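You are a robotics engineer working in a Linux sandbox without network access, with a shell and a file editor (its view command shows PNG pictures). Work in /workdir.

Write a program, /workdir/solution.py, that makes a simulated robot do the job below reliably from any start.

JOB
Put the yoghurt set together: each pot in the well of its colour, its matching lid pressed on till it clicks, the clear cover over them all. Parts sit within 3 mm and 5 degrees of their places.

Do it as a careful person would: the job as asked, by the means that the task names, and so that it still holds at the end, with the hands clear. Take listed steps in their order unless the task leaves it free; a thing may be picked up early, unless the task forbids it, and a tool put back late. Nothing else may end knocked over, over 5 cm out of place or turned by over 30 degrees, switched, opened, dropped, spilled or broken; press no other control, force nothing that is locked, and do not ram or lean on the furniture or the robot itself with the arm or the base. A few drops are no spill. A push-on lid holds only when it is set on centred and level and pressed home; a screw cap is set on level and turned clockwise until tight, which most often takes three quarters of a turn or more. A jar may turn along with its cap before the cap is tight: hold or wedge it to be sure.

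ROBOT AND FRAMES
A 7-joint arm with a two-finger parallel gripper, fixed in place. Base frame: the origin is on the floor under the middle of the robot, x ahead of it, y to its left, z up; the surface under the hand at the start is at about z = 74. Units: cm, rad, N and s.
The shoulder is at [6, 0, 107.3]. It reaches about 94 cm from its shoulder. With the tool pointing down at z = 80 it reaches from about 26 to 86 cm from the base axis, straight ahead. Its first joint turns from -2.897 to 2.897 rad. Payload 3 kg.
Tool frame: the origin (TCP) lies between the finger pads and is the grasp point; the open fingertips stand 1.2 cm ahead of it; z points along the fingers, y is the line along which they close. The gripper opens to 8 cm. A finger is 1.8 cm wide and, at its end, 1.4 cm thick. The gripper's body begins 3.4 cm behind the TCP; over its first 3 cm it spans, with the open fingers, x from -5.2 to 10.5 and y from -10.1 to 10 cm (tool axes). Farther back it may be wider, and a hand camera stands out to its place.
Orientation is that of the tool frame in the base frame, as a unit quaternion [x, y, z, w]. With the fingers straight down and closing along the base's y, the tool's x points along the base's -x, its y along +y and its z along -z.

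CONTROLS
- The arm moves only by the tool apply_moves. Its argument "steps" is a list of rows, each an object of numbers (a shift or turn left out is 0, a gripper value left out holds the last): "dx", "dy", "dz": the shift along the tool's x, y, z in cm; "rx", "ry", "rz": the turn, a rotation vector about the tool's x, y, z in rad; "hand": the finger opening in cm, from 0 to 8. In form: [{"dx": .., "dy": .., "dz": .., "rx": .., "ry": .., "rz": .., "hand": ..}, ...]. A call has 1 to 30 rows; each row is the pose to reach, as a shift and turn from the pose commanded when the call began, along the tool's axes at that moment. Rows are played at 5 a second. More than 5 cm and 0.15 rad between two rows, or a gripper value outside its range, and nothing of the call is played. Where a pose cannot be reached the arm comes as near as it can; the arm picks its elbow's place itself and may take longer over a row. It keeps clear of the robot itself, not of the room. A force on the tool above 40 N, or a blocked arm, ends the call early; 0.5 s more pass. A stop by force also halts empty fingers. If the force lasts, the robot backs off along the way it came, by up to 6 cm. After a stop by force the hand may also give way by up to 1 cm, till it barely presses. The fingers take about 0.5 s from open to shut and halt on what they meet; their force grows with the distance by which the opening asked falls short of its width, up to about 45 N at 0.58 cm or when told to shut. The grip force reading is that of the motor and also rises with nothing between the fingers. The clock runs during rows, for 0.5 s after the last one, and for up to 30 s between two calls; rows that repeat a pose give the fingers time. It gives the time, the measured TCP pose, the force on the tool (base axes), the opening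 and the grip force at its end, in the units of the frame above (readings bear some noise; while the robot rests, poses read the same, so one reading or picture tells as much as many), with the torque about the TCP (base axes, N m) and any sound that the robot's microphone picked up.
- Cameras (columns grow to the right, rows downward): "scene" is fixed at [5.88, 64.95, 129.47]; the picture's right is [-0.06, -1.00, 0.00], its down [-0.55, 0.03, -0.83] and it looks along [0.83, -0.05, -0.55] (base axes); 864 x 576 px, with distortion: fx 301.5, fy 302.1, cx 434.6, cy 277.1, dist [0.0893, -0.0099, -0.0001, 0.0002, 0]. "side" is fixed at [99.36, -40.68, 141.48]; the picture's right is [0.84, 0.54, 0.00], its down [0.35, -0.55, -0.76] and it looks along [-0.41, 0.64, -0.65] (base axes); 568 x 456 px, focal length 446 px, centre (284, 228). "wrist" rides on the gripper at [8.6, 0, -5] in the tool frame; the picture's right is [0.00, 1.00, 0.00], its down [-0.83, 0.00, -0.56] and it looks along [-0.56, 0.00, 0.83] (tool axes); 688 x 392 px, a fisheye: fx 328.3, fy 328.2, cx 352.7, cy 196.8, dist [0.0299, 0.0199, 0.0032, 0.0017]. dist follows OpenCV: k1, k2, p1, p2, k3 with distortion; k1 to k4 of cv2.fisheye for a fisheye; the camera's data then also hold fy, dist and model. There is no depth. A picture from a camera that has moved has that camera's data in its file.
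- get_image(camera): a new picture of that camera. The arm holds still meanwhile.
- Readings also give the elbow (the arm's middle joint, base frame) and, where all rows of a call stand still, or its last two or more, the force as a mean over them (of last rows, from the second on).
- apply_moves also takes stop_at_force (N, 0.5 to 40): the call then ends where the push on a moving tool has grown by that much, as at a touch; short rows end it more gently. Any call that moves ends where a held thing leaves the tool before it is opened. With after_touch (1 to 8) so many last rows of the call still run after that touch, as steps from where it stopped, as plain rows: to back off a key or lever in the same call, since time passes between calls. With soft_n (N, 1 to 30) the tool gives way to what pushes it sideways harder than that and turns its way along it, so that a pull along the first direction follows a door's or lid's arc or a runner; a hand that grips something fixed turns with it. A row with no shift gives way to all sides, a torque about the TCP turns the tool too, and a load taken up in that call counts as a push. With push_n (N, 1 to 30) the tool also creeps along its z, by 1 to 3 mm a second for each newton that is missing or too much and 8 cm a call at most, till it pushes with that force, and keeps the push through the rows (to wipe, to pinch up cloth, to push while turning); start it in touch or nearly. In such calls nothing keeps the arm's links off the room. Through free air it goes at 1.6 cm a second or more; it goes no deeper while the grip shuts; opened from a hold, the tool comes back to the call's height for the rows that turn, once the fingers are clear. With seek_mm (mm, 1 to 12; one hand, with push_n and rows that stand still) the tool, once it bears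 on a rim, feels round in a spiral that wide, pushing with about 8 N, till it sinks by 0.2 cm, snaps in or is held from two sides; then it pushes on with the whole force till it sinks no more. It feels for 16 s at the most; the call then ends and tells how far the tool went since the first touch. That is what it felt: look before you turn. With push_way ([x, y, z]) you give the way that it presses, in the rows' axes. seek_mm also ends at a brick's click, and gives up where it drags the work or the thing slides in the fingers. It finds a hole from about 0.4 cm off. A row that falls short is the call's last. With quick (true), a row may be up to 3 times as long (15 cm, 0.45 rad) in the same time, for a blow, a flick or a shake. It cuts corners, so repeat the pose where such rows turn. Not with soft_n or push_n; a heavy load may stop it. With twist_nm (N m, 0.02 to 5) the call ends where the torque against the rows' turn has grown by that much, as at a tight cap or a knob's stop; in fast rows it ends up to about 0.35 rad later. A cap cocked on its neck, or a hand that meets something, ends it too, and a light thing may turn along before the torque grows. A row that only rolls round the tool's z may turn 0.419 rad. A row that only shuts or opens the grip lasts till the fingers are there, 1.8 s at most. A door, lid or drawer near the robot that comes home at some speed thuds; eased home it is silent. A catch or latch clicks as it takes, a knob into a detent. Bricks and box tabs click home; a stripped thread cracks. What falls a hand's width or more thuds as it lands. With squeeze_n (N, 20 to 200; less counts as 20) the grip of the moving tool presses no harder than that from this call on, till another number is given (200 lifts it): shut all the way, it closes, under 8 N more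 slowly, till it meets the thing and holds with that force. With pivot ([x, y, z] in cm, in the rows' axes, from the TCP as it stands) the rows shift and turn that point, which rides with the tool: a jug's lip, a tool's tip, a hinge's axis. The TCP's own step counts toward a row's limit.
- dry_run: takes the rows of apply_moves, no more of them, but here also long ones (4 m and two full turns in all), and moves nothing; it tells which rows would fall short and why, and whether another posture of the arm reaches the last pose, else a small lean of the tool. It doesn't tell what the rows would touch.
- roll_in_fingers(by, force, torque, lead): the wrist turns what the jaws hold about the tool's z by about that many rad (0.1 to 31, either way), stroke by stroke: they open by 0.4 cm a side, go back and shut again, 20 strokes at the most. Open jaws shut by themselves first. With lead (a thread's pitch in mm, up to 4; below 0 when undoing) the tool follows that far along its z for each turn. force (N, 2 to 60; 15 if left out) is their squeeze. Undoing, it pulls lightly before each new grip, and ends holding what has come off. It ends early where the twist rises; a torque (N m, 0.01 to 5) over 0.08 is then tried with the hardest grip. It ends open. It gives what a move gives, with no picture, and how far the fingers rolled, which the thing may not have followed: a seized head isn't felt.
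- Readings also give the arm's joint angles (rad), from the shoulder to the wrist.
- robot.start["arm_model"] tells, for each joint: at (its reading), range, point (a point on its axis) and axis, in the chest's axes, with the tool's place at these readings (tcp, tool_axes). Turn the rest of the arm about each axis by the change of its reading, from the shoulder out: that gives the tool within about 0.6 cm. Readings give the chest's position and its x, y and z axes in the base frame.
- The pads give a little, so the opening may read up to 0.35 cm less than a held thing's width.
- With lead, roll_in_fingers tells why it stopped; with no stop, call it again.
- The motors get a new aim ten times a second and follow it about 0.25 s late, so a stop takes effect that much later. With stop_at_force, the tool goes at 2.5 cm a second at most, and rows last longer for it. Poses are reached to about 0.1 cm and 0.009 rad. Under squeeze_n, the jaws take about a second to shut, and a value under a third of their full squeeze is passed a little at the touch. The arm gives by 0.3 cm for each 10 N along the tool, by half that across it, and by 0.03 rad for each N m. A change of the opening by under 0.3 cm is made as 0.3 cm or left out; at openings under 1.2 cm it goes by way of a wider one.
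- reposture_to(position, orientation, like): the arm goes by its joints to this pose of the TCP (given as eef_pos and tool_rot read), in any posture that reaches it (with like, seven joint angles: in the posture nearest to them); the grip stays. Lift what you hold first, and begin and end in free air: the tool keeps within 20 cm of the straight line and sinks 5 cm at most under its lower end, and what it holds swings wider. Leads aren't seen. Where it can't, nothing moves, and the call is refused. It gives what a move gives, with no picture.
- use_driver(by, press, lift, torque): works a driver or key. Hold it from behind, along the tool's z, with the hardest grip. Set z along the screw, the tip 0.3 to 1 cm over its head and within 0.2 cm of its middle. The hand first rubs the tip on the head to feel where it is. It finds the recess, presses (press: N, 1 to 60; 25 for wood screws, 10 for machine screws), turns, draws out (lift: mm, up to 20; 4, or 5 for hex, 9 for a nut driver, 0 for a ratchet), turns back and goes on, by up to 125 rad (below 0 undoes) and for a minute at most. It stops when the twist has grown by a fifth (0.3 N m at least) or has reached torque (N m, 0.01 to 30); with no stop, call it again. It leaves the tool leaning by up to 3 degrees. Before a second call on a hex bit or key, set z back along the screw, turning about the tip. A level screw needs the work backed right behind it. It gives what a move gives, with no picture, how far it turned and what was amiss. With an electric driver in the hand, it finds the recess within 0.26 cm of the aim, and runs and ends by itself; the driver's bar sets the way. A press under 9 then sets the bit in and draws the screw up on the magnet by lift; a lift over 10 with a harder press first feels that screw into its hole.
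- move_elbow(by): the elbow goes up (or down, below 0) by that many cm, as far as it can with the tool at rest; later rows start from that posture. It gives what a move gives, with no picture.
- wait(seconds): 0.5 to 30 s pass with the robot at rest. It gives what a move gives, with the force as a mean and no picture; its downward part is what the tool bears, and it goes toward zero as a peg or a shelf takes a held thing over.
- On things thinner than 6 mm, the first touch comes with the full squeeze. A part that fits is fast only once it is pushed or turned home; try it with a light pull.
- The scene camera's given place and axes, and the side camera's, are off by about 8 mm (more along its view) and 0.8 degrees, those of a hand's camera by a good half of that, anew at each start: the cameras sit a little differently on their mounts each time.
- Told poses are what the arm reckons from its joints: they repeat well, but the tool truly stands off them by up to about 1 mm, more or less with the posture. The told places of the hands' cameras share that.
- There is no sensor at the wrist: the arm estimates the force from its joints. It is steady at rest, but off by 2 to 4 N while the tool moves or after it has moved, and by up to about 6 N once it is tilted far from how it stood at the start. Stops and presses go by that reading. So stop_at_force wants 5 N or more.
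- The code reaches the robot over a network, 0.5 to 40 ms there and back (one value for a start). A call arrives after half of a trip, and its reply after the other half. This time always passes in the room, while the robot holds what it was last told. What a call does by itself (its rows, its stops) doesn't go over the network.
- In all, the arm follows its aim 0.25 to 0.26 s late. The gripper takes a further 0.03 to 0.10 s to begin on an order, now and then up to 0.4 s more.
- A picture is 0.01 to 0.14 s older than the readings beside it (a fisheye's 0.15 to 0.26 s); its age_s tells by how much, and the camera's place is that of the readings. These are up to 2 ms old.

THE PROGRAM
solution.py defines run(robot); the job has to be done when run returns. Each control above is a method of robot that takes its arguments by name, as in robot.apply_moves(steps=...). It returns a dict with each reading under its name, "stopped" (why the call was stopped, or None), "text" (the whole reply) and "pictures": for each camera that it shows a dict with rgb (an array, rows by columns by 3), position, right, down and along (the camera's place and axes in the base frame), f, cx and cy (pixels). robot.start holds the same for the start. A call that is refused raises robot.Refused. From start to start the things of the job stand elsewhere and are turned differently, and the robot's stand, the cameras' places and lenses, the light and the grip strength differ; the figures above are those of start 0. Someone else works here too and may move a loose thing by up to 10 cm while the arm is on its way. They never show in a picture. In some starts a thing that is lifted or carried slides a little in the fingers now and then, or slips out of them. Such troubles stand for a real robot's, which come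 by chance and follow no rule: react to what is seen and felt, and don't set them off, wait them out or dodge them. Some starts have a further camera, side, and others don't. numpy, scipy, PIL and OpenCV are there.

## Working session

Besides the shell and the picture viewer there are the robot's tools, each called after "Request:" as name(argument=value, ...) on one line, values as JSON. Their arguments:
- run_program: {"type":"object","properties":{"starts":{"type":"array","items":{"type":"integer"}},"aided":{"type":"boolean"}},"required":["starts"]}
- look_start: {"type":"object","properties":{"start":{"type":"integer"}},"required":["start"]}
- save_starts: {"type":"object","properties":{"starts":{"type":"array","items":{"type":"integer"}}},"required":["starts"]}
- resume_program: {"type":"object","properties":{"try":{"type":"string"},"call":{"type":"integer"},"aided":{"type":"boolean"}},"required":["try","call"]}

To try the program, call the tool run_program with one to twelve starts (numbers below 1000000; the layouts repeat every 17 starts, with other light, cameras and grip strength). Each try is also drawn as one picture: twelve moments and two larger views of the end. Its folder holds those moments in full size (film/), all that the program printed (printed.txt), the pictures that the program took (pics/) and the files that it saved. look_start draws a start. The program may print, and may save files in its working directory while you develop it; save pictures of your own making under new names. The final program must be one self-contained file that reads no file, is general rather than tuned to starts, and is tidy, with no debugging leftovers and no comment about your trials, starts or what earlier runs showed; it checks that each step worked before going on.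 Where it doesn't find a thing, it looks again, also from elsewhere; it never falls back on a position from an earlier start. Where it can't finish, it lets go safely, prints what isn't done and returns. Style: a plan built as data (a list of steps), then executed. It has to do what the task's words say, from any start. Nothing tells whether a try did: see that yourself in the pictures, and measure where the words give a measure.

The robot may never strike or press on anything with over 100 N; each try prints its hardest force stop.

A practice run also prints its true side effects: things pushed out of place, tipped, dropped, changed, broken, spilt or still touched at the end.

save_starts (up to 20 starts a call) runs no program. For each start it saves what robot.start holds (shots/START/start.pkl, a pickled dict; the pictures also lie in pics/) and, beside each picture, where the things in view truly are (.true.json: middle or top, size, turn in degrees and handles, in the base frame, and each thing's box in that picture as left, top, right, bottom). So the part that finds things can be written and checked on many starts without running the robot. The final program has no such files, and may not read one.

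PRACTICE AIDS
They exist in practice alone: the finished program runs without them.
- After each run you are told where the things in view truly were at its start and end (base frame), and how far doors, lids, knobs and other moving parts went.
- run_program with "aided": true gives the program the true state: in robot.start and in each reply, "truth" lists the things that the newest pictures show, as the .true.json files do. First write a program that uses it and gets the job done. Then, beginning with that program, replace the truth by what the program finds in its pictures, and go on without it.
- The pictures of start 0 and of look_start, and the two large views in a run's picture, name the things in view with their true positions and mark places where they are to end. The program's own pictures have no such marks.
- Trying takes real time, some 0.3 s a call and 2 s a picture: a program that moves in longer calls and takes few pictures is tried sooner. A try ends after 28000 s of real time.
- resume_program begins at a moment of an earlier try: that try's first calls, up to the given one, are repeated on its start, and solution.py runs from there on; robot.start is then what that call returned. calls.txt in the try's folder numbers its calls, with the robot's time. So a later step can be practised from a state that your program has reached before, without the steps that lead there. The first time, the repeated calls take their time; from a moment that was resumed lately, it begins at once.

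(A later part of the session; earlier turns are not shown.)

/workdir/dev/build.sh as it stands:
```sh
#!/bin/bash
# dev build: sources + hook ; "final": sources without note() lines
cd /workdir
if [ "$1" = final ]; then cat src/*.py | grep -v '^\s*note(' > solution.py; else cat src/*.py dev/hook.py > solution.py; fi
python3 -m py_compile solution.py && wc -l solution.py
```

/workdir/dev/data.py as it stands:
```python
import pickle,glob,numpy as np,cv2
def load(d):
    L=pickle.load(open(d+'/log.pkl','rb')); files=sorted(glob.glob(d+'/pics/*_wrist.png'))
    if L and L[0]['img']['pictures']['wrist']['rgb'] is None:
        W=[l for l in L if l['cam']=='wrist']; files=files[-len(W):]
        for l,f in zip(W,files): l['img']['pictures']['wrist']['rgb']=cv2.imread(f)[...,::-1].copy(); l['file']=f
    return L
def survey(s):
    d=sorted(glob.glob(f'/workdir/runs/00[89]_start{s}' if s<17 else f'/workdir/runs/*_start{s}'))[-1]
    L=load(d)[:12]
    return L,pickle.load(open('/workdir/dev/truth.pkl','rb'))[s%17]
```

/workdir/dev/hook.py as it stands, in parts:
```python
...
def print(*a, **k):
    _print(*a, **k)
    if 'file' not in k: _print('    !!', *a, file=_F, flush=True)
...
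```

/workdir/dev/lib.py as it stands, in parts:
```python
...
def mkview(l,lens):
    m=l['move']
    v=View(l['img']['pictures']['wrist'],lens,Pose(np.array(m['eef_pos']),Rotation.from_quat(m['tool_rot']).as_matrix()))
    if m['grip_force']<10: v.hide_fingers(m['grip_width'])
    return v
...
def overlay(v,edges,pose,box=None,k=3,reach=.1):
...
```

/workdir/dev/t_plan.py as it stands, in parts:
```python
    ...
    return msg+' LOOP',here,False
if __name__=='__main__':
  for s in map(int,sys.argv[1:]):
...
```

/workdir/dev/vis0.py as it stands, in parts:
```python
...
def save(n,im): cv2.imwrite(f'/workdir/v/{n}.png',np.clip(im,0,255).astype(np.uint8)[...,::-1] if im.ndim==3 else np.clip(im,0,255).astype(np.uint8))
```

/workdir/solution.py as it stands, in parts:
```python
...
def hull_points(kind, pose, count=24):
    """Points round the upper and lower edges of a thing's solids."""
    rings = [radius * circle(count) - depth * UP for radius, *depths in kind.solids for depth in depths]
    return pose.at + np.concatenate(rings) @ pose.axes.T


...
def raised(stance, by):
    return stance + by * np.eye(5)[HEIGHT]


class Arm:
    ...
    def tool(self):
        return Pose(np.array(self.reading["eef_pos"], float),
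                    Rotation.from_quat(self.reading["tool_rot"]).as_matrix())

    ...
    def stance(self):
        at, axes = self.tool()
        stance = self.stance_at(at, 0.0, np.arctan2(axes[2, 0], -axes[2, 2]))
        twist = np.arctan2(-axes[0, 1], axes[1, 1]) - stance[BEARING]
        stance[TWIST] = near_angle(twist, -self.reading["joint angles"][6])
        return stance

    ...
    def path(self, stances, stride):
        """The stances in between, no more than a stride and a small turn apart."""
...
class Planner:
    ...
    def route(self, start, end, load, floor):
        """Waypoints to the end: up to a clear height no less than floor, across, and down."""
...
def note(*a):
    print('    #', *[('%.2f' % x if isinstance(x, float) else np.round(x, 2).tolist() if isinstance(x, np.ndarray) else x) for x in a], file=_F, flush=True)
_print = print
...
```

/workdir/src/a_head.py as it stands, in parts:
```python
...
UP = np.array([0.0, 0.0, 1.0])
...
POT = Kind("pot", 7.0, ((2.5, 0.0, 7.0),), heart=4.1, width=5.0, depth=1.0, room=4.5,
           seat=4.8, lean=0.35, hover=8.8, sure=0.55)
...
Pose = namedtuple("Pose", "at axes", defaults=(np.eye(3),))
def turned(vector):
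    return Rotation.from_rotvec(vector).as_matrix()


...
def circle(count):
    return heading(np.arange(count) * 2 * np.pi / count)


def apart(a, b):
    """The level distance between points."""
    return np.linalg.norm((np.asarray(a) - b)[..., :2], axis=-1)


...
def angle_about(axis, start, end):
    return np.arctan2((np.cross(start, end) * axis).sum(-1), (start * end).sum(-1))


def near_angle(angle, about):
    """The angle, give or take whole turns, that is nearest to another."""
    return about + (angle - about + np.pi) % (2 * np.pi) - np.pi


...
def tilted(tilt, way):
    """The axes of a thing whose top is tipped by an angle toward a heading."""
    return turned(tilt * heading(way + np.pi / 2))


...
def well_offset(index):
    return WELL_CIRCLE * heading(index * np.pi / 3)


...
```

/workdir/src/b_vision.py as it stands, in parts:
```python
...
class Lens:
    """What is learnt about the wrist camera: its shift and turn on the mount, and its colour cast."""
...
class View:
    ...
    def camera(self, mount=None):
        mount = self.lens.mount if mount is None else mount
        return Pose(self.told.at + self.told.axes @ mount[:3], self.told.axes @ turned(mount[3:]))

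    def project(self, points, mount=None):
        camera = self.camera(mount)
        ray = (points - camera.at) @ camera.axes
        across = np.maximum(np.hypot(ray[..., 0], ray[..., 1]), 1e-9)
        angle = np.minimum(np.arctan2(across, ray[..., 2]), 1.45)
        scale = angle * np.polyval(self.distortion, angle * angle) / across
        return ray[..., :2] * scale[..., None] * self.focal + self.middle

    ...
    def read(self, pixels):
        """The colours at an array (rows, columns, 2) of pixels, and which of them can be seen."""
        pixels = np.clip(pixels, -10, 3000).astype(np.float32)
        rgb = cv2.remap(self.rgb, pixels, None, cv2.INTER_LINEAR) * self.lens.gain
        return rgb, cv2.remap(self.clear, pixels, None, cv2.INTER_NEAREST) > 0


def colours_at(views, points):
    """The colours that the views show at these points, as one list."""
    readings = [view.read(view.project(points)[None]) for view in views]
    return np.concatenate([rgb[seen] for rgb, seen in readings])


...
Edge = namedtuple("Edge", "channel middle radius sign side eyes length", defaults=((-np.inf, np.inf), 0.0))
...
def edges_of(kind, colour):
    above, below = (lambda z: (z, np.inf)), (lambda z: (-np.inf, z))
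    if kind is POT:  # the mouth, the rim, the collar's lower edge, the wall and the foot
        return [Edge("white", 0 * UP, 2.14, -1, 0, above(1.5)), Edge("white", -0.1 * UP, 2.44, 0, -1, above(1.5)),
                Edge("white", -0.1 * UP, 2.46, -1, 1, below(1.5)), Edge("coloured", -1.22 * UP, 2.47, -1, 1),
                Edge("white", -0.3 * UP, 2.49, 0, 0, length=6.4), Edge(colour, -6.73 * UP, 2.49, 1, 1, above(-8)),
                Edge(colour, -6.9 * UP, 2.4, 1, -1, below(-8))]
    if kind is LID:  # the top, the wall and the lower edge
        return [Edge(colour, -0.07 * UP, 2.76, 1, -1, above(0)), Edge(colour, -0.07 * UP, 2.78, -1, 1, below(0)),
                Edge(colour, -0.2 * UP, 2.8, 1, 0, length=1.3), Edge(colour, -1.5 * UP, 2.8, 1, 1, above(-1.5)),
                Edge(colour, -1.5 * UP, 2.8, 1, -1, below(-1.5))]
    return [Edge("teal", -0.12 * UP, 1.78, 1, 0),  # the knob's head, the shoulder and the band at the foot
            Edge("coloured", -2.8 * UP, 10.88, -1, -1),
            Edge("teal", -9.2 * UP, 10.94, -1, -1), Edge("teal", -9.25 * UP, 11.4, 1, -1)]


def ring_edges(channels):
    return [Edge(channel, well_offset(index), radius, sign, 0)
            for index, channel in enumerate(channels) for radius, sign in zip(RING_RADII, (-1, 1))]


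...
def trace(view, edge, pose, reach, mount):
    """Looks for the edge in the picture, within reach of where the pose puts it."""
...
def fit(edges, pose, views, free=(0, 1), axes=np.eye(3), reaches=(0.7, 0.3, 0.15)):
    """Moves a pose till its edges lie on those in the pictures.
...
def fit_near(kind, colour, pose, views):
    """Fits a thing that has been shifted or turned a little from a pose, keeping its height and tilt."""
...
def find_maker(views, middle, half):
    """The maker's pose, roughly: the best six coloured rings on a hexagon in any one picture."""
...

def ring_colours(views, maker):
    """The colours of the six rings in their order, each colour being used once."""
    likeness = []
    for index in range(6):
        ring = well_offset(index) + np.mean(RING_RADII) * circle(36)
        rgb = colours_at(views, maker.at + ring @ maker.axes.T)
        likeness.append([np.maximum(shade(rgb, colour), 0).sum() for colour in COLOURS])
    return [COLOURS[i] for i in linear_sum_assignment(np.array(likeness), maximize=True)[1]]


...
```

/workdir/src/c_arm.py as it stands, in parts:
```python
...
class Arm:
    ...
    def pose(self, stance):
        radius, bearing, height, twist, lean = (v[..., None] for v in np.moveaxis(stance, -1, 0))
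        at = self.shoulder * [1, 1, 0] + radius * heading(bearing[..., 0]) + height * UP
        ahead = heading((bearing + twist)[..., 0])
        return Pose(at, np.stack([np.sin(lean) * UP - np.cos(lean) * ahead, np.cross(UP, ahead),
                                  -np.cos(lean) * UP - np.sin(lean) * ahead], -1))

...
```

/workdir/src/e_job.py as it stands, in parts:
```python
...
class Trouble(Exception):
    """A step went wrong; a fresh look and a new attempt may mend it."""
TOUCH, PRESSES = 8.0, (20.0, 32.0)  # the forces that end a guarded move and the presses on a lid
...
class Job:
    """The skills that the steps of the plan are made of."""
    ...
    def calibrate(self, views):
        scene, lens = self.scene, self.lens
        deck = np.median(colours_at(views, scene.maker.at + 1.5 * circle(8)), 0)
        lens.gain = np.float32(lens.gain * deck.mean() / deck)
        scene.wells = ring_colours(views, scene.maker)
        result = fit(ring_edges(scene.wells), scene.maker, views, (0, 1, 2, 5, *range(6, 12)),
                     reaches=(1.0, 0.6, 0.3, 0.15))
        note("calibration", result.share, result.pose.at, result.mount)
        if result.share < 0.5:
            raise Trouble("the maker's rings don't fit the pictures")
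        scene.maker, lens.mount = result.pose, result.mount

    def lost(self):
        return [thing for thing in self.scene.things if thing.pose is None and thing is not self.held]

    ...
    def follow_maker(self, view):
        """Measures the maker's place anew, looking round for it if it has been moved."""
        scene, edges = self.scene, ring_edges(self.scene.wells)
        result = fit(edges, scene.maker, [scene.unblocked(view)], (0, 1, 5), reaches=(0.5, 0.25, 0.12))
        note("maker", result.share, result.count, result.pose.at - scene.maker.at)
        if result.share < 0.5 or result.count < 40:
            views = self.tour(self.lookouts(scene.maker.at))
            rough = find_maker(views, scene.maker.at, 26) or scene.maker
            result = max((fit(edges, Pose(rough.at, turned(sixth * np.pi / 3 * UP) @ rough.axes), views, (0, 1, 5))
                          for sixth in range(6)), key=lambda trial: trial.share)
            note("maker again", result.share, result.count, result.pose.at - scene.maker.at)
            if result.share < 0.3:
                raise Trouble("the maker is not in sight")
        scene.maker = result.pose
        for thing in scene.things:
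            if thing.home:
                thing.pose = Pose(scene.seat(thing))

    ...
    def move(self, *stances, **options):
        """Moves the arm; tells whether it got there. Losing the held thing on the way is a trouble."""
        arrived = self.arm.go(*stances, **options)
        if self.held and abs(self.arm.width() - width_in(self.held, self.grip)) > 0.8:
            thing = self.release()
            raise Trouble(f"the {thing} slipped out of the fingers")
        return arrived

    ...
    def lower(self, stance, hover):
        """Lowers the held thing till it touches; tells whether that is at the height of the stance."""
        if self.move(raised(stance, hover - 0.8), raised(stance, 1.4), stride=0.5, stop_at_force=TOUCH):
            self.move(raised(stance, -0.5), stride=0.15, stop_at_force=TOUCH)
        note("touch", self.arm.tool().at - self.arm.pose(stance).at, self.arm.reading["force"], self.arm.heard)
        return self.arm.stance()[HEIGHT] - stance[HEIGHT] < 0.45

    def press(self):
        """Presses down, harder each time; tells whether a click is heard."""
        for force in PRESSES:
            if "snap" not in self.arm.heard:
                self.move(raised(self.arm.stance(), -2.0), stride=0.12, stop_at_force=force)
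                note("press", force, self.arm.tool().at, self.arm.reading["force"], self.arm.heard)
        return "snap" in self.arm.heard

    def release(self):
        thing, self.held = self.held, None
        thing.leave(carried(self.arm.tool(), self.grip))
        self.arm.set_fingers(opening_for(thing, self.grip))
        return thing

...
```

```bash
cd /workdir && n=$(grep -n 'slipped' runs/014_start39/moves.txt | head -1 | cut -d: -f1); sed -n "$((n-6)),$((n+75))p" runs/014_start39/moves.txt | grep -v -E '^\s+# (check|grip)' | sed -E 's/ q \[[^]]*\]//' | cut -c1-150; echo; n=$(grep -n 'go home' runs/014_start52/moves.txt | head -1 | cut -d: -f1); sed -n "$((n-12)),$((n+14))p" runs/014_start52/moves.txt | sed -E 's/ q \[[^]]*\]//' | cut -c1-170
```

```text
43 apply 18 {'stop_at_force': 8.0} t 81.7 [39.96, 36.26, 80.02] F [1.5, -0.5, 0.4] g 6.37 0.0   
44 apply 3  t 83.0 [39.96, 36.27, 80.03] F [1.5, -1.1, 1.0] g 4.9 41.6   
45 apply 15  t 84.2 [39.84, 36.26, 91.46] F [3.5, 0.0, 0.7] g 0.0 30.6  stopped in row 4: the held thing left the tool; the commanded pose is now the 
46 apply 3  t 85.8 [39.82, 36.24, 91.47] F [2.7, 0.1, 1.3] g 6.44 0.0   
    !! set the blue pot in its well: the blue pot slipped out of the fingers
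47 apply 7  t 87.7 [34.99, 20.6, 104.91] F [2.1, 0.2, -1.0] g 6.44 0.1   
48 picture 16
    TRUE blue stoneware pot [39.8, 36.2, 77.5] -> [45.9, 33.1, 76.5] tilt 90
49 apply 5  t 89.3 [25.98, 22.34, 105.01] F [2.4, -1.6, 0.9] g 6.44 0.2   
50 picture 17
51 apply 6  t 91.0 [27.75, 35.5, 104.98] F [1.4, -0.1, 1.3] g 6.44 0.0   
52 picture 18
    # fallen blue [55.29, 26.25, 74.86] 0.35052612 0.46 76 [57.41, 24.29, 78.15]
    # fallen blue [45.79, 33.75, 74.86] 0.30279866 0.86 118 [49.24, 31.48, 76.52]
    # lying blue pot [49.24, 31.48, 76.56] 1.57 0.86
    # take blue pot blue pot 1.61 [52.1, 0.69, 78.26, 0.38, 0.0] [66.86, 21.37, 76.56]
53 apply 10  t 102.5 [46.17, 33.09, 85.29] F [2.5, -1.1, 1.3] g 8.01 0.1   
54 picture 19
55 apply 19 {'stop_at_force': 8.0} t 106.9 [45.97, 33.12, 78.28] F [1.6, -1.3, -0.8] g 8.01 0.1   
56 apply 3  t 108.2 [45.97, 33.12, 78.27] F [1.3, -1.2, -1.1] g 6.96 42.1   
57 apply 18  t 112.3 [66.85, 24.96, 82.14] F [1.6, 0.3, -1.6] g 6.96 42.2   
58 picture 20
    TRUE blue stoneware pot [45.9, 33.1, 76.5] -> [66.8, 25.0, 80.3] tilt 90
    # held blue pot 0.61 124 [0.01, -0.01, -0.01] 0.02
59 apply 9 {'stop_at_force': 8.0} t 115.1 [66.89, 24.81, 79.68] F [1.2, -0.8, 1.0] g 6.96 42.3   
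60 apply 15 {'stop_at_force': 8.0} t 118.6 [66.86, 24.84, 78.27] F [1.8, -1.0, -0.1] g 6.96 42.0  stopped in row 15: the force on the tool changed by 
    # touch [0.03, -0.01, -0.03] [1.8, -1.0, -0.1] 
61 apply 3  t 119.7 [66.86, 24.83, 78.27] F [2.0, -1.1, -0.3] g 7.98 0.1   
62 apply 4  t 121.0 [66.88, 24.86, 85.31] F [2.3, -0.3, -0.2] g 7.98 0.1   
63 apply 11  t 123.7 [46.8, 24.28, 105.01] F [1.0, -0.8, 1.1] g 7.98 0.1   
64 picture 21
    TRUE blue stoneware pot [66.8, 25.0, 80.3] -> [66.8, 24.9, 76.5] tilt 90
65 apply 7  t 125.7 [64.35, 22.56, 105.05] F [2.7, -1.0, 0.4] g 7.98 0.1   
66 picture 22
67 apply 6  t 127.5 [59.06, 6.53, 104.94] F [2.9, -2.4, 1.5] g 7.98 0.0   
68 picture 23
    # fallen blue [55.88, 26.36, 74.86] 0.38737267 0.51 50 [56.88, 26.77, 70.08]
    # fallen blue [66.88, 25.36, 76.06] 0.38339627 0.79 165 [66.85, 21.29, 76.56]
    # lying blue pot [66.85, 21.29, 76.56] 1.57 0.79
    # take blue pot blue pot 1.58 [65.12, 0.36, 76.56, -1.96, 0.77] [62.36, 29.37, 81.06]
69 apply 20  t 138.7 [66.78, 18.06, 81.55] F [2.2, 0.4, -0.7] g 6.37 0.1   
70 picture 24
71 apply 19 {'stop_at_force': 8.0} t 143.3 [66.84, 23.16, 76.57] F [2.2, 0.8, 0.0] g 6.37 0.2   
72 apply 3  t 145.2 [66.84, 23.16, 76.57] F [2.1, 0.7, -0.1] g 4.9 41.6   
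73 apply 18  t 149.3 [64.65, 26.41, 89.6] F [1.8, -1.6, -1.3] g 4.9 41.9   
74 apply 18  t 153.4 [62.44, 29.38, 83.15] F [3.7, -0.8, -0.2] g 4.9 42.3   
75 picture 25
    TRUE blue stoneware pot [66.8, 24.9, 76.5] -> [62.4, 29.5, 81.5] tilt 1
    # held blue pot 0.64 108 [0.38, 0.07, -0.23] 0.12
76 move_ 0 {'by': 20} t 155.6 [62.35, 29.42, 83.13] F [1.2, 1.3, -1.3] g 4.9 42.0   
77 apply 10  t 158.2 [62.56, 29.5, 83.32] F [2.7, 0.4, -1.6] g 4.9 41.5   
78 picture 26
    TRUE blue stoneware pot [62.4, 29.5, 81.5] -> [62.5, 29.4, 81.6] tilt 7
    # held blue pot 0.64 109 [-0.09, -0.07, 0.07] 0.02
79 apply 9 {'stop_at_force': 8.0} t 160.9 [62.44, 29.57, 80.59] F [3.2, 0.7, -1.4] g 4.9 41.7   
80 apply 15 {'stop_at_force': 8.0} t 163.7 [62.45, 29.53, 79.44] F [3.8, 1.1, 1.2] g 4.9 41.9  stopped in row 11: the force on the tool changed by as 
    # touch [-0.02, -0.02, 0.22] [3.8, 1.1, 1.2] 
81 apply 3  t 165.1 [62.45, 29.53, 79.44] F [3.8, 1.7, 1.1] g 6.4 0.0   
82 apply 4  t 166.4 [62.12, 25.15, 84.86] F [1.9, 0.8, -0.8] g 6.4 0.1   
    # take blue pot blue pot 1.64 [63.53, 0.48, 80.06, 1.72, 0.0] [58.03, 53.07, 84.36]
83 apply 12  t 169.3 [62.37, 29.39, 87.07] F [2.3, -2.0, 0.5] g 6.4 0.2   
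84 picture 27

    # check red lid False 0.98 52 [-0.05, -0.02, 0.0]
42 apply 19 {'stop_at_force': 8.0} t 80.3 [48.87, 3.74, 80.01] F [0.2, -1.1, 0.9] g 6.36 0.2   
43 apply 3  t 81.6 [48.88, 3.74, 80.01] F [0.3, -1.3, 0.8] g 5.0 37.7   
44 apply 18  t 85.8 [66.55, 19.62, 92.14] F [2.3, 0.2, -0.1] g 5.0 37.7   
45 picture 16
    TRUE blue stoneware pot [48.9, 3.6, 77.5] -> [66.6, 19.5, 89.6] tilt 0
    # held blue pot 0.75 214 [-0.08, 0.02, 0.07] 0.01
    # grip [-0.09, 0.03, -0.97]
    # maker 0.90 415 [0.0, -0.03, 0.0]
46 apply 19 {'stop_at_force': 8.0} t 90.0 [66.73, 19.62, 85.06] F [0.3, -0.1, 1.0] g 5.0 38.1  stopped in row 18: the force on the tool changed by as much as was asked; t
    # touch [0.05, -0.03, 1.69] [0.3, -0.1, 1.0] 
47 apply 4  t 91.3 [66.63, 19.65, 92.17] F [1.8, -1.3, -0.1] g 5.0 37.7   
    !! set the blue pot in its well: the blue pot doesn't go home
48 apply 3  t 92.5 [66.71, 19.63, 92.15] F [1.6, -0.8, 0.2] g 5.0 38.0   
49 picture 17
    # held blue pot 0.73 208 [0.01, -0.02, -0.03] 0.01
    # grip [-0.08, -0.0, -1.0]
    # maker 0.88 412 [-0.02, 0.03, 0.0]
50 apply 19 {'stop_at_force': 8.0} t 97.0 [66.69, 19.66, 84.79] F [1.2, 0.8, 0.4] g 5.0 37.8   
51 apply 15 {'stop_at_force': 8.0} t 100.2 [66.7, 19.7, 83.32] F [1.7, 0.3, 2.9] g 5.0 38.2  stopped in row 13: the force on the tool changed by as much as was asked; the
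    # touch [0.02, 0.05, -0.02] [1.7, 0.3, 2.9] 
52 apply 3  t 101.5 [66.7, 19.7, 83.32] F [2.2, 0.4, 2.2] g 6.4 0.0   
53 apply 4  t 102.8 [66.58, 19.63, 90.33] F [2.0, -0.6, 2.9] g 6.4 0.0   
54 picture 18
    TRUE blue stoneware pot [66.7, 19.5, 89.6] -> [66.7, 19.5, 80.8] tilt 0
    # seated blue pot 0.95 170 [0.06, 0.03, 0.0]
    # take yellow pot yellow pot 1.64 [55.49, 0.94, 80.04, 3.34, 0.0] [67.34, 7.16, 84.34]
```

```bash
cd /workdir && grep -H -E 'found .* 2[0-9]\.[0-9]+$|True 0\.[0-6]' runs/014_start{39,40,42,43,45,51,52}/moves.txt | cut -c1-150; grep -h -B4 'press 32' runs/014_start{39,40,42,43,45,51,52}/moves.txt | grep -v '^[0-9]' | cut -c1-150; grep -h -E "stop_at_force': 32" runs/014_start{39,40,42,43,45,51,52}/moves.txt | sed -E 's/ q \[[^]]*\]//' | cut -c1-250
```

```text
runs/014_start39/moves.txt:    # check blue pot True 0.52 85 [0.0, 0.0, 0.0]
runs/014_start39/moves.txt:    # check yellow lid True 0.16 14 [-0.58, -1.42, 0.0]
runs/014_start42/moves.txt:    # check red pot True 0.13 31 [0.93, 0.26, 0.0]
runs/014_start43/moves.txt:    # found green pot [32.2, 23.35, 81.04] 0.73 24.23
    # touch [0.06, 0.03, 0.14] [1.0, -0.5, 1.9] 
    # press 20.00 [64.29, 49.47, 85.1] [1.6, -1.3, 4.4] 
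    # press 32.00 [64.27, 49.48, 84.97] [-8.8, -8.2, 32.7] snap
--
    # touch [0.02, 0.0, 0.16] [-0.2, -0.2, 1.6] 
    # press 20.00 [54.21, 35.25, 84.85] [-0.2, -1.7, 2.6] 
    # press 32.00 [54.18, 35.22, 84.7] [-0.3, -1.5, 5.3] snap
--
    # touch [0.03, 0.05, 0.17] [-2.1, -1.5, 0.0] 
    # press 20.00 [52.24, 13.22, 84.89] [-3.0, -3.5, 5.1] 
    # press 32.00 [52.21, 13.16, 84.76] [-1.4, -0.8, 1.7] snap
--
    # touch [0.0, -0.06, 0.24] [-1.9, -0.4, 2.2] 
    # press 20.00 [69.82, 29.02, 85.14] [-3.3, -1.1, 3.3] 
    # press 32.00 [69.88, 29.1, 84.49] [-10.5, -3.8, 27.9] snap
--
    # touch [0.02, -0.05, 0.18] [-1.8, -1.5, 1.6] 
    # press 20.00 [58.79, 38.49, 84.93] [-1.4, -1.4, 3.3] 
    # press 32.00 [58.87, 38.52, 84.83] [-3.9, -3.8, 5.0] snap
--
    # touch [-0.03, -0.01, 0.18] [-0.2, -1.5, 1.5] 
    # press 20.00 [70.73, 13.66, 84.92] [-0.1, -1.5, 1.0] 
    # press 32.00 [70.71, 13.61, 84.78] [-2.3, -1.2, 7.4] snap
238 apply 19 {'stop_at_force': 32.0} t 483.3 [64.27, 49.48, 84.97] F [-8.8, -8.2, 32.7] g 5.42 40.7 snap  
145 apply 19 {'stop_at_force': 32.0} t 292.1 [54.18, 35.22, 84.7] F [-0.3, -1.5, 5.3] g 5.48 31.1 snap stopped in row 15: the force on the tool changed by as much as was asked; the commanded pose now lies on the row's line, as far along as the tool g
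154 apply 19 {'stop_at_force': 32.0} t 318.7 [52.21, 13.16, 84.76] F [-1.4, -0.8, 1.7] g 5.52 35.2 snap stopped in row 12: the force on the tool changed by as much as was asked; the commanded pose now lies on the row's line, as far along as the tool 
136 apply 19 {'stop_at_force': 32.0} t 280.0 [69.88, 29.1, 84.49] F [-10.5, -3.8, 27.9] g 5.48 39.3 snap  
161 apply 19 {'stop_at_force': 32.0} t 330.5 [58.87, 38.52, 84.83] F [-3.9, -3.8, 5.0] g 5.46 38.9 snap stopped in row 16: the force on the tool changed by as much as was asked; the commanded pose now lies on the row's line, as far along as the tool 
198 apply 19 {'stop_at_force': 32.0} t 401.1 [70.71, 13.61, 84.78] F [-2.3, -1.2, 7.4] g 5.44 37.4 snap stopped in row 16: the force on the tool changed by as much as was asked; the commanded pose now lies on the row's line, as far along as the tool 
```

```bash
cd /workdir/dev && cat > t_view.py <<'EOF'
from lib import *
from data import load
import re
def setup(d):
    L=load(d); lens=Lens(); V=[mkview(l,lens) for l in L[:12]]
    mk=find_maker(V[:4],np.array([45,25,79.5]),60)
    deck=np.median(colours_at(V,mk.at+1.5*circle(8)),0); lens.gain=np.float32(deck.mean()/deck); w=ring_colours(V,mk)
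    for _ in range(2):
        res=fit(ring_edges(w),mk,V,(0,1,2,5,*range(6,12)),reaches=(1,.6,.3,.15)); mk=res.pose; lens.mount=res.mount
    return L,lens,mk,w
if __name__=='__main__':
    L,lens,mk,w=setup('../runs/014_start39'); ims=[]
    for i,at,way in ((19,[49.24,31.48,76.56],np.arctan2(31.48-33.1,49.24-45.9)),(24,[66.85,21.29,76.56],-np.pi/2)):
        v=mkview(L[i],lens); r=fit_near(POT,'blue',Pose(np.array(at),tilted(np.pi/2,way)),[v]); print(r.share,r.count,r.pose.at)
        for e in edges_of(POT,'blue'):
            t=trace(v,e,r.pose,.15,lens.mount); m=((v.project(r.pose.at+t.points@r.pose.axes.T)-t.pixels)*t.normals).sum(1) if len(t.points) else np.zeros(0); print('  ',t.tried,(abs(m)<1.2).sum(),np.median(m).round(2) if len(m) else '')
        ims.append(overlay(v,edges_of(POT,'blue'),r.pose,(40,340,200,500),k=2,reach=.15))
    save('a',np.hstack(ims))
EOF
python3 t_view.py
```

```text
0.743421052631579 113 [49.072 31.507 76.56 ]
   0 0 
   0 0 
   34 22 0.99
   34 29 -0.24
   50 50 -0.47
   34 12 -0.43
   0 0 
0.5304878048780488 87 [66.851 21.288 76.56 ]
   0 0 
   0 0 
   37 4 2.0
   37 34 -0.19
   56 36 0.47
   34 15 -0.33
   0 0 
```

View /workdir/v/a.png

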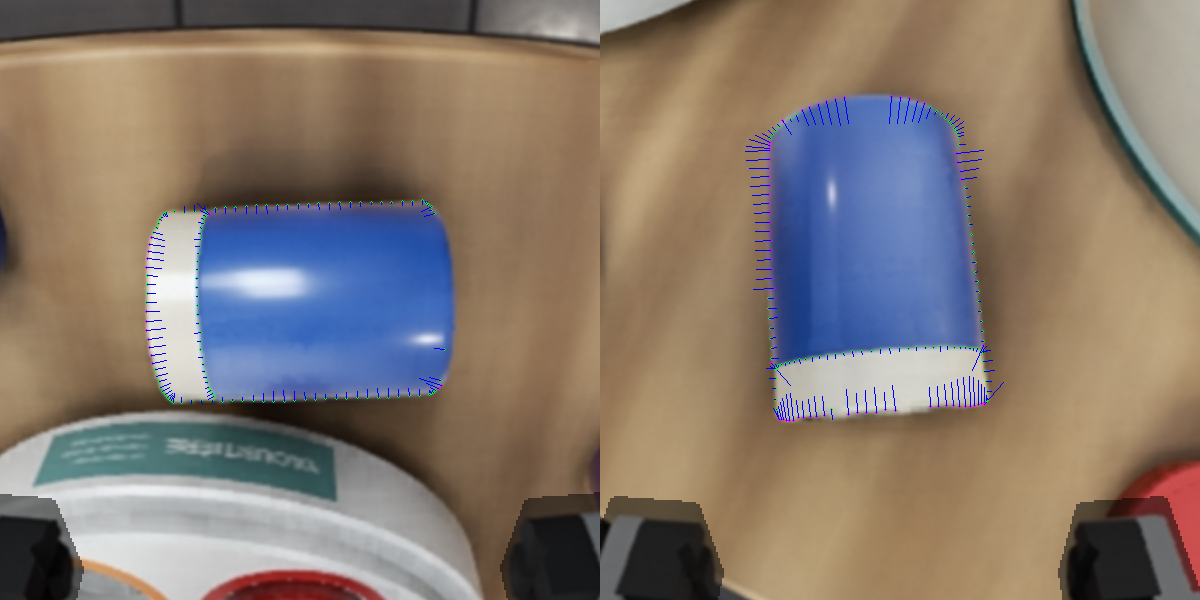

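```bash
cd /workdir && python3 - <<'EOF'
p='src/b_vision.py'; s=open(p).read()
s=s.replace('''Edge("white", -0.1 * UP, 2.46, -1, 1, below(1.5))''','''Edge("white", 0 * UP, 2.45, -1, 1, below(1.5))''')
s=s.replace('''Edge(colour, -6.73 * UP, 2.49, 1, 1, above(-8)),
                Edge(colour, -6.9 * UP, 2.4, 1, -1, below(-8))]''','''Edge(colour, -6.73 * UP, 2.49, 1, 1, above(1.5)),
                Edge(colour, -6.92 * UP, 2.45, 1, 1, (-8, 1.5)), Edge(colour, -6.9 * UP, 2.4, 1, -1, below(-8))]''')
s=s.replace('''def ring_colours(views, maker):''','''def align_mount(views, maker):
    """The maker's pose and the camera's mount, roughly, that bring its places in all the views together."""
    def misses(values):
        wells = maker.at + values[:3] + well_offset(np.arange(6)) @ (turned(values[3] * UP) @ maker.axes).T
        gaps = [view.project(wells, values[4:]) - pixels for view, pixels in sightings]
        return np.r_[np.ravel(gaps), values[4:] / [1, 1, 1, 0.015, 0.015, 0.015]]

    sightings = []
    for view in views:
        pose = find_maker([view], maker.at, 15)
        if pose is not None and apart(pose.at, maker.at) < 4:
            turn = near_angle(6 * angle_about(UP, maker.axes[:, 0], pose.axes[:, 0]), 0) / 6
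            sightings.append((view, view.project(pose.at + well_offset(np.arange(6)) @ (turned(turn * UP) @ maker.axes).T)))
    values = least_squares(misses, np.r_[np.zeros(4), views[0].lens.mount], loss="cauchy", f_scale=3, x_scale="jac").x
    return Pose(maker.at + values[:3], turned(values[3] * UP) @ maker.axes), values[4:]


def ring_colours(views, maker):''')
open(p,'w').write(s)
EOF
cd dev && python3 t_view.py && cat > t_mc.py <<'EOF'
from t_view import *
rng=np.random.default_rng(int(sys.argv[1]))
for d in sys.argv[2:]:
    L,lens0,mk0,w0=setup(d); out=[]
    for k in range(5):
        err=np.r_[rng.normal(0,[.55,.55,.9]),rng.normal(0,.009,3)]
        row=[]
        for method in (0,1):
            lens=Lens(); V=[mkview(l,lens) for l in L[:12]]
            for v in V:
                c=v.camera(lens0.mount); ax=c.axes@turned(err[3:]).T; v.told=Pose(c.at-ax@err[:3],ax)
            t0=time.time(); mk=find_maker(V[:4],mk0.at+[0,0,rng.normal(0,.3)],22)
            if mk is None: row.append('none'); continue
            if method: mk,lens.mount=align_mount(V,mk)
            e0=np.linalg.norm(mk.at-mk0.at)
            deck=np.median(colours_at(V,mk.at+1.5*circle(8)),0); lens.gain=np.float32(deck.mean()/deck); w=ring_colours(V,mk)
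            for n in range(4):
                res=fit(ring_edges(w),mk,V,(0,1,2,5,*range(6,12)),reaches=(1,.6,.3,.15)); mk=res.pose; lens.mount=res.mount
                if res.share>.85: break
            row.append('%d:%.2f/%.2f/%.2f'%(n,res.share,e0,np.linalg.norm(mk.at-mk0.at)))
        out.append(' '.join(row))
    print(d[-7:],' | '.join(out),'%.1fs'%(time.time()-t0),flush=True)
EOF
export OMP_NUM_THREADS=1; (python3 t_mc.py 1 ../runs/014_start{39,40,42,43} & python3 t_mc.py 2 ../runs/014_start{45,49,51,52}; wait)
```

```text
0.9072847682119205 137 [49.05  31.527 76.56 ]
   0 0 
   0 0 
   33 32 -0.23
   34 29 0.33
   50 50 -0.44
   0 0 
   34 26 0.03
   0 0 
0.7621951219512195 125 [66.859 21.29  76.56 ]
   0 0 
   0 0 
   37 26 -0.17
   37 35 -0.16
   56 39 0.68
   0 0 
   34 20 0.69
   0 0 
start45 0:0.92/1.12/0.00 0:0.92/0.33/0.00 | 0:0.92/0.95/0.00 0:0.92/0.83/0.00 | 0:0.92/1.07/0.00 0:0.92/0.09/0.00 | 3:0.92/1.98/0.00 0:0.92/0.83/0.00 | 0:0.92/0.53/0.00 0:0.92/0.08/0.00 1.5s
start39 1:0.91/1.29/0.00 0:0.91/0.23/0.00 | 0:0.91/0.32/0.00 0:0.91/0.22/0.00 | 0:0.91/0.89/0.00 0:0.91/0.20/0.00 | 2:0.91/1.90/0.00 0:0.91/0.09/0.00 | 1:0.91/1.22/0.00 0:0.91/0.11/0.00 1.4s
start40 0:0.91/0.82/0.00 0:0.91/0.25/0.00 | 0:0.89/1.25/0.02 0:0.91/0.43/0.00 | 1:0.91/1.34/0.00 0:0.91/0.48/0.00 | 0:0.91/0.89/0.00 0:0.91/0.06/0.00 | 0:0.91/0.45/0.00 0:0.91/0.06/0.00 1.3s
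start49 3:0.42/2.97/1.88 0:0.91/0.36/0.00 | 3:0.91/2.20/0.00 0:0.91/0.03/0.00 | 3:0.49/2.56/1.57 0:0.91/0.04/0.00 | 3:0.24/4.07/6.61 0:0.91/0.72/0.00 | 1:0.91/1.97/0.00 0:0.91/0.51/0.00 1.4s
start42 0:0.92/0.45/0.00 0:0.92/1.46/0.00 | 0:0.92/0.52/0.00 0:0.92/0.70/0.00 | 0:0.92/0.86/0.00 0:0.92/0.71/0.00 | 1:0.92/1.62/0.00 0:0.92/0.46/0.00 | 0:0.92/0.54/0.00 0:0.92/0.07/0.00 1.4s
start51 0:0.92/0.87/0.00 0:0.92/0.15/0.00 | 0:0.92/0.81/0.00 0:0.92/0.64/0.00 | 0:0.92/0.83/0.00 0:0.92/0.49/0.00 | 3:0.45/3.15/1.94 0:0.92/0.21/0.00 | 0:0.91/1.38/0.00 0:0.92/0.89/0.00 1.5s
start43 3:0.93/2.04/0.00 0:0.93/2.14/0.00 | 0:0.93/0.94/0.00 0:0.93/0.09/0.00 | 0:0.93/0.81/0.00 0:0.93/0.07/0.00 | 0:0.93/0.69/0.00 0:0.93/0.19/0.00 | 1:0.93/1.99/0.00 0:0.93/0.24/0.00 1.4s
start52 0:0.94/0.82/0.00 0:0.94/0.15/0.00 | 0:0.94/0.82/0.00 0:0.94/0.14/0.00 | 0:0.94/0.81/0.00 0:0.94/0.31/0.00 | 0:0.94/1.03/0.00 0:0.94/0.70/0.00 | 0:0.94/0.55/0.00 0:0.94/0.04/0.00 1.3s
```

```bash
cd /workdir && python3 - <<'EOF'
p='src/e_job.py'; s=open(p).read()
old=s[s.index("        scene, lens = self.scene, self.lens\n        deck"):s.index("    def lost(self):")]
new='''        scene, lens = self.scene, self.lens
        scene.maker, lens.mount = align_mount(views, scene.maker)
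        deck = np.median(colours_at(views, scene.maker.at + 1.5 * circle(8)), 0)
        lens.gain = np.float32(lens.gain * deck.mean() / deck)
        scene.wells = ring_colours(views, scene.maker)
        result = fit(ring_edges(scene.wells), scene.maker, views, (0, 1, 2, 5, *range(6, 12)),
                     reaches=(1.0, 0.6, 1.0, 0.6, 0.3, 0.15))
        note("calibration", result.share, result.pose.at, result.mount)
        scene.maker, lens.mount = result.pose, result.mount
        if result.share < 0.7:
            raise Trouble("the maker's rings don't fit the pictures")

'''
s=s.replace(old,new)
s=s.replace("if result.share < 0.5 or result.count < 40:","if result.share < 0.42 or result.count < 40:")
s=s.replace('''        if self.move(raised(stance, hover - 0.8), raised(stance, 1.4), stride=0.5, stop_at_force=TOUCH):
            self.move(raised(stance, -0.5), stride=0.15, stop_at_force=TOUCH)
''','''        self.move(raised(stance, hover - 0.8), raised(stance, 1.4), stride=0.5, stop_at_force=TOUCH)
        self.move(raised(stance, -0.5), stride=0.15, stop_at_force=TOUCH)
''')
s=s.replace("raised(self.arm.stance(), -2.0), stride=0.12","raised(self.arm.stance(), -2.8), stride=0.12")
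open(p,'w').write(s)
EOF
cat > dev/drops.py <<'EOF'

# ======== drop tests (development only) ========
def print(*a, **k):
    if 'file' in k or str(a[0]).startswith(('VERDICT', 'real', 'Not done', 'The set')): _print(*a, **k)
    if 'file' not in k: _print('    !!', *a, file=_F, flush=True)
_init, _travel = Job.__init__, Job.travel
def _new_init(self, robot):
    _init(self, robot)
    rng = self.rng = np.random.default_rng(int(abs(sum(robot.start['eef_pos'])) * 1e4) + int(robot.start['pictures']['wrist']['rgb'].sum()))
    T = self.scene.things
    self.drop = [T[i] for i in rng.choice(6, DROPS[0], replace=False)] + [T[6 + i] for i in rng.choice(6, DROPS[1], replace=False)] + ([T[12]] if rng.random() < DROPS[2] else [])
def _new_travel(self, stance, floor=0.0):
    if self.held in self.drop:
        thing = self.held; self.drop.remove(thing); arm = self.arm
        way = self.planner.route(arm.stance(), stance, hull_points(thing.kind, self.grip), self.scene.table + 8.5 + thing.kind.height)
        steps = arm.path([arm.stance(), *way], 4.5)[:26]; tool, poses = arm.tool(), arm.pose(steps)
        rows = np.c_[(poses.at - tool.at) @ tool.axes, Rotation.from_matrix(tool.axes.T @ poses.axes).as_rotvec()]
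        k = min(int(self.rng.integers(2, 7)) if self.rng.random() < DROPS[3] else int(self.rng.integers(3, len(rows))), len(rows) - 1)
        note('DROP', thing, k, len(rows))
        arm.reading = self.robot.apply_moves(steps=[dict(zip(("dx", "dy", "dz", "rx", "ry", "rz", "hand"), map(float, (*r, 0 if i < k else thing.kind.width + 1.2)))) for i, r in enumerate(rows[:k + 2])])
        self.release()
        raise Trouble(f'test drop of the {thing}')
    _travel(self, stance, floor)
Job.__init__, Job.travel = _new_init, _new_travel
EOF
dev/build.sh && (cat dev/drops.py; echo 'DROPS = (2, 4, 0.6, 0.65)') >> solution.py && python3 -m py_compile solution.py
```

```text
1446 solution.py
```

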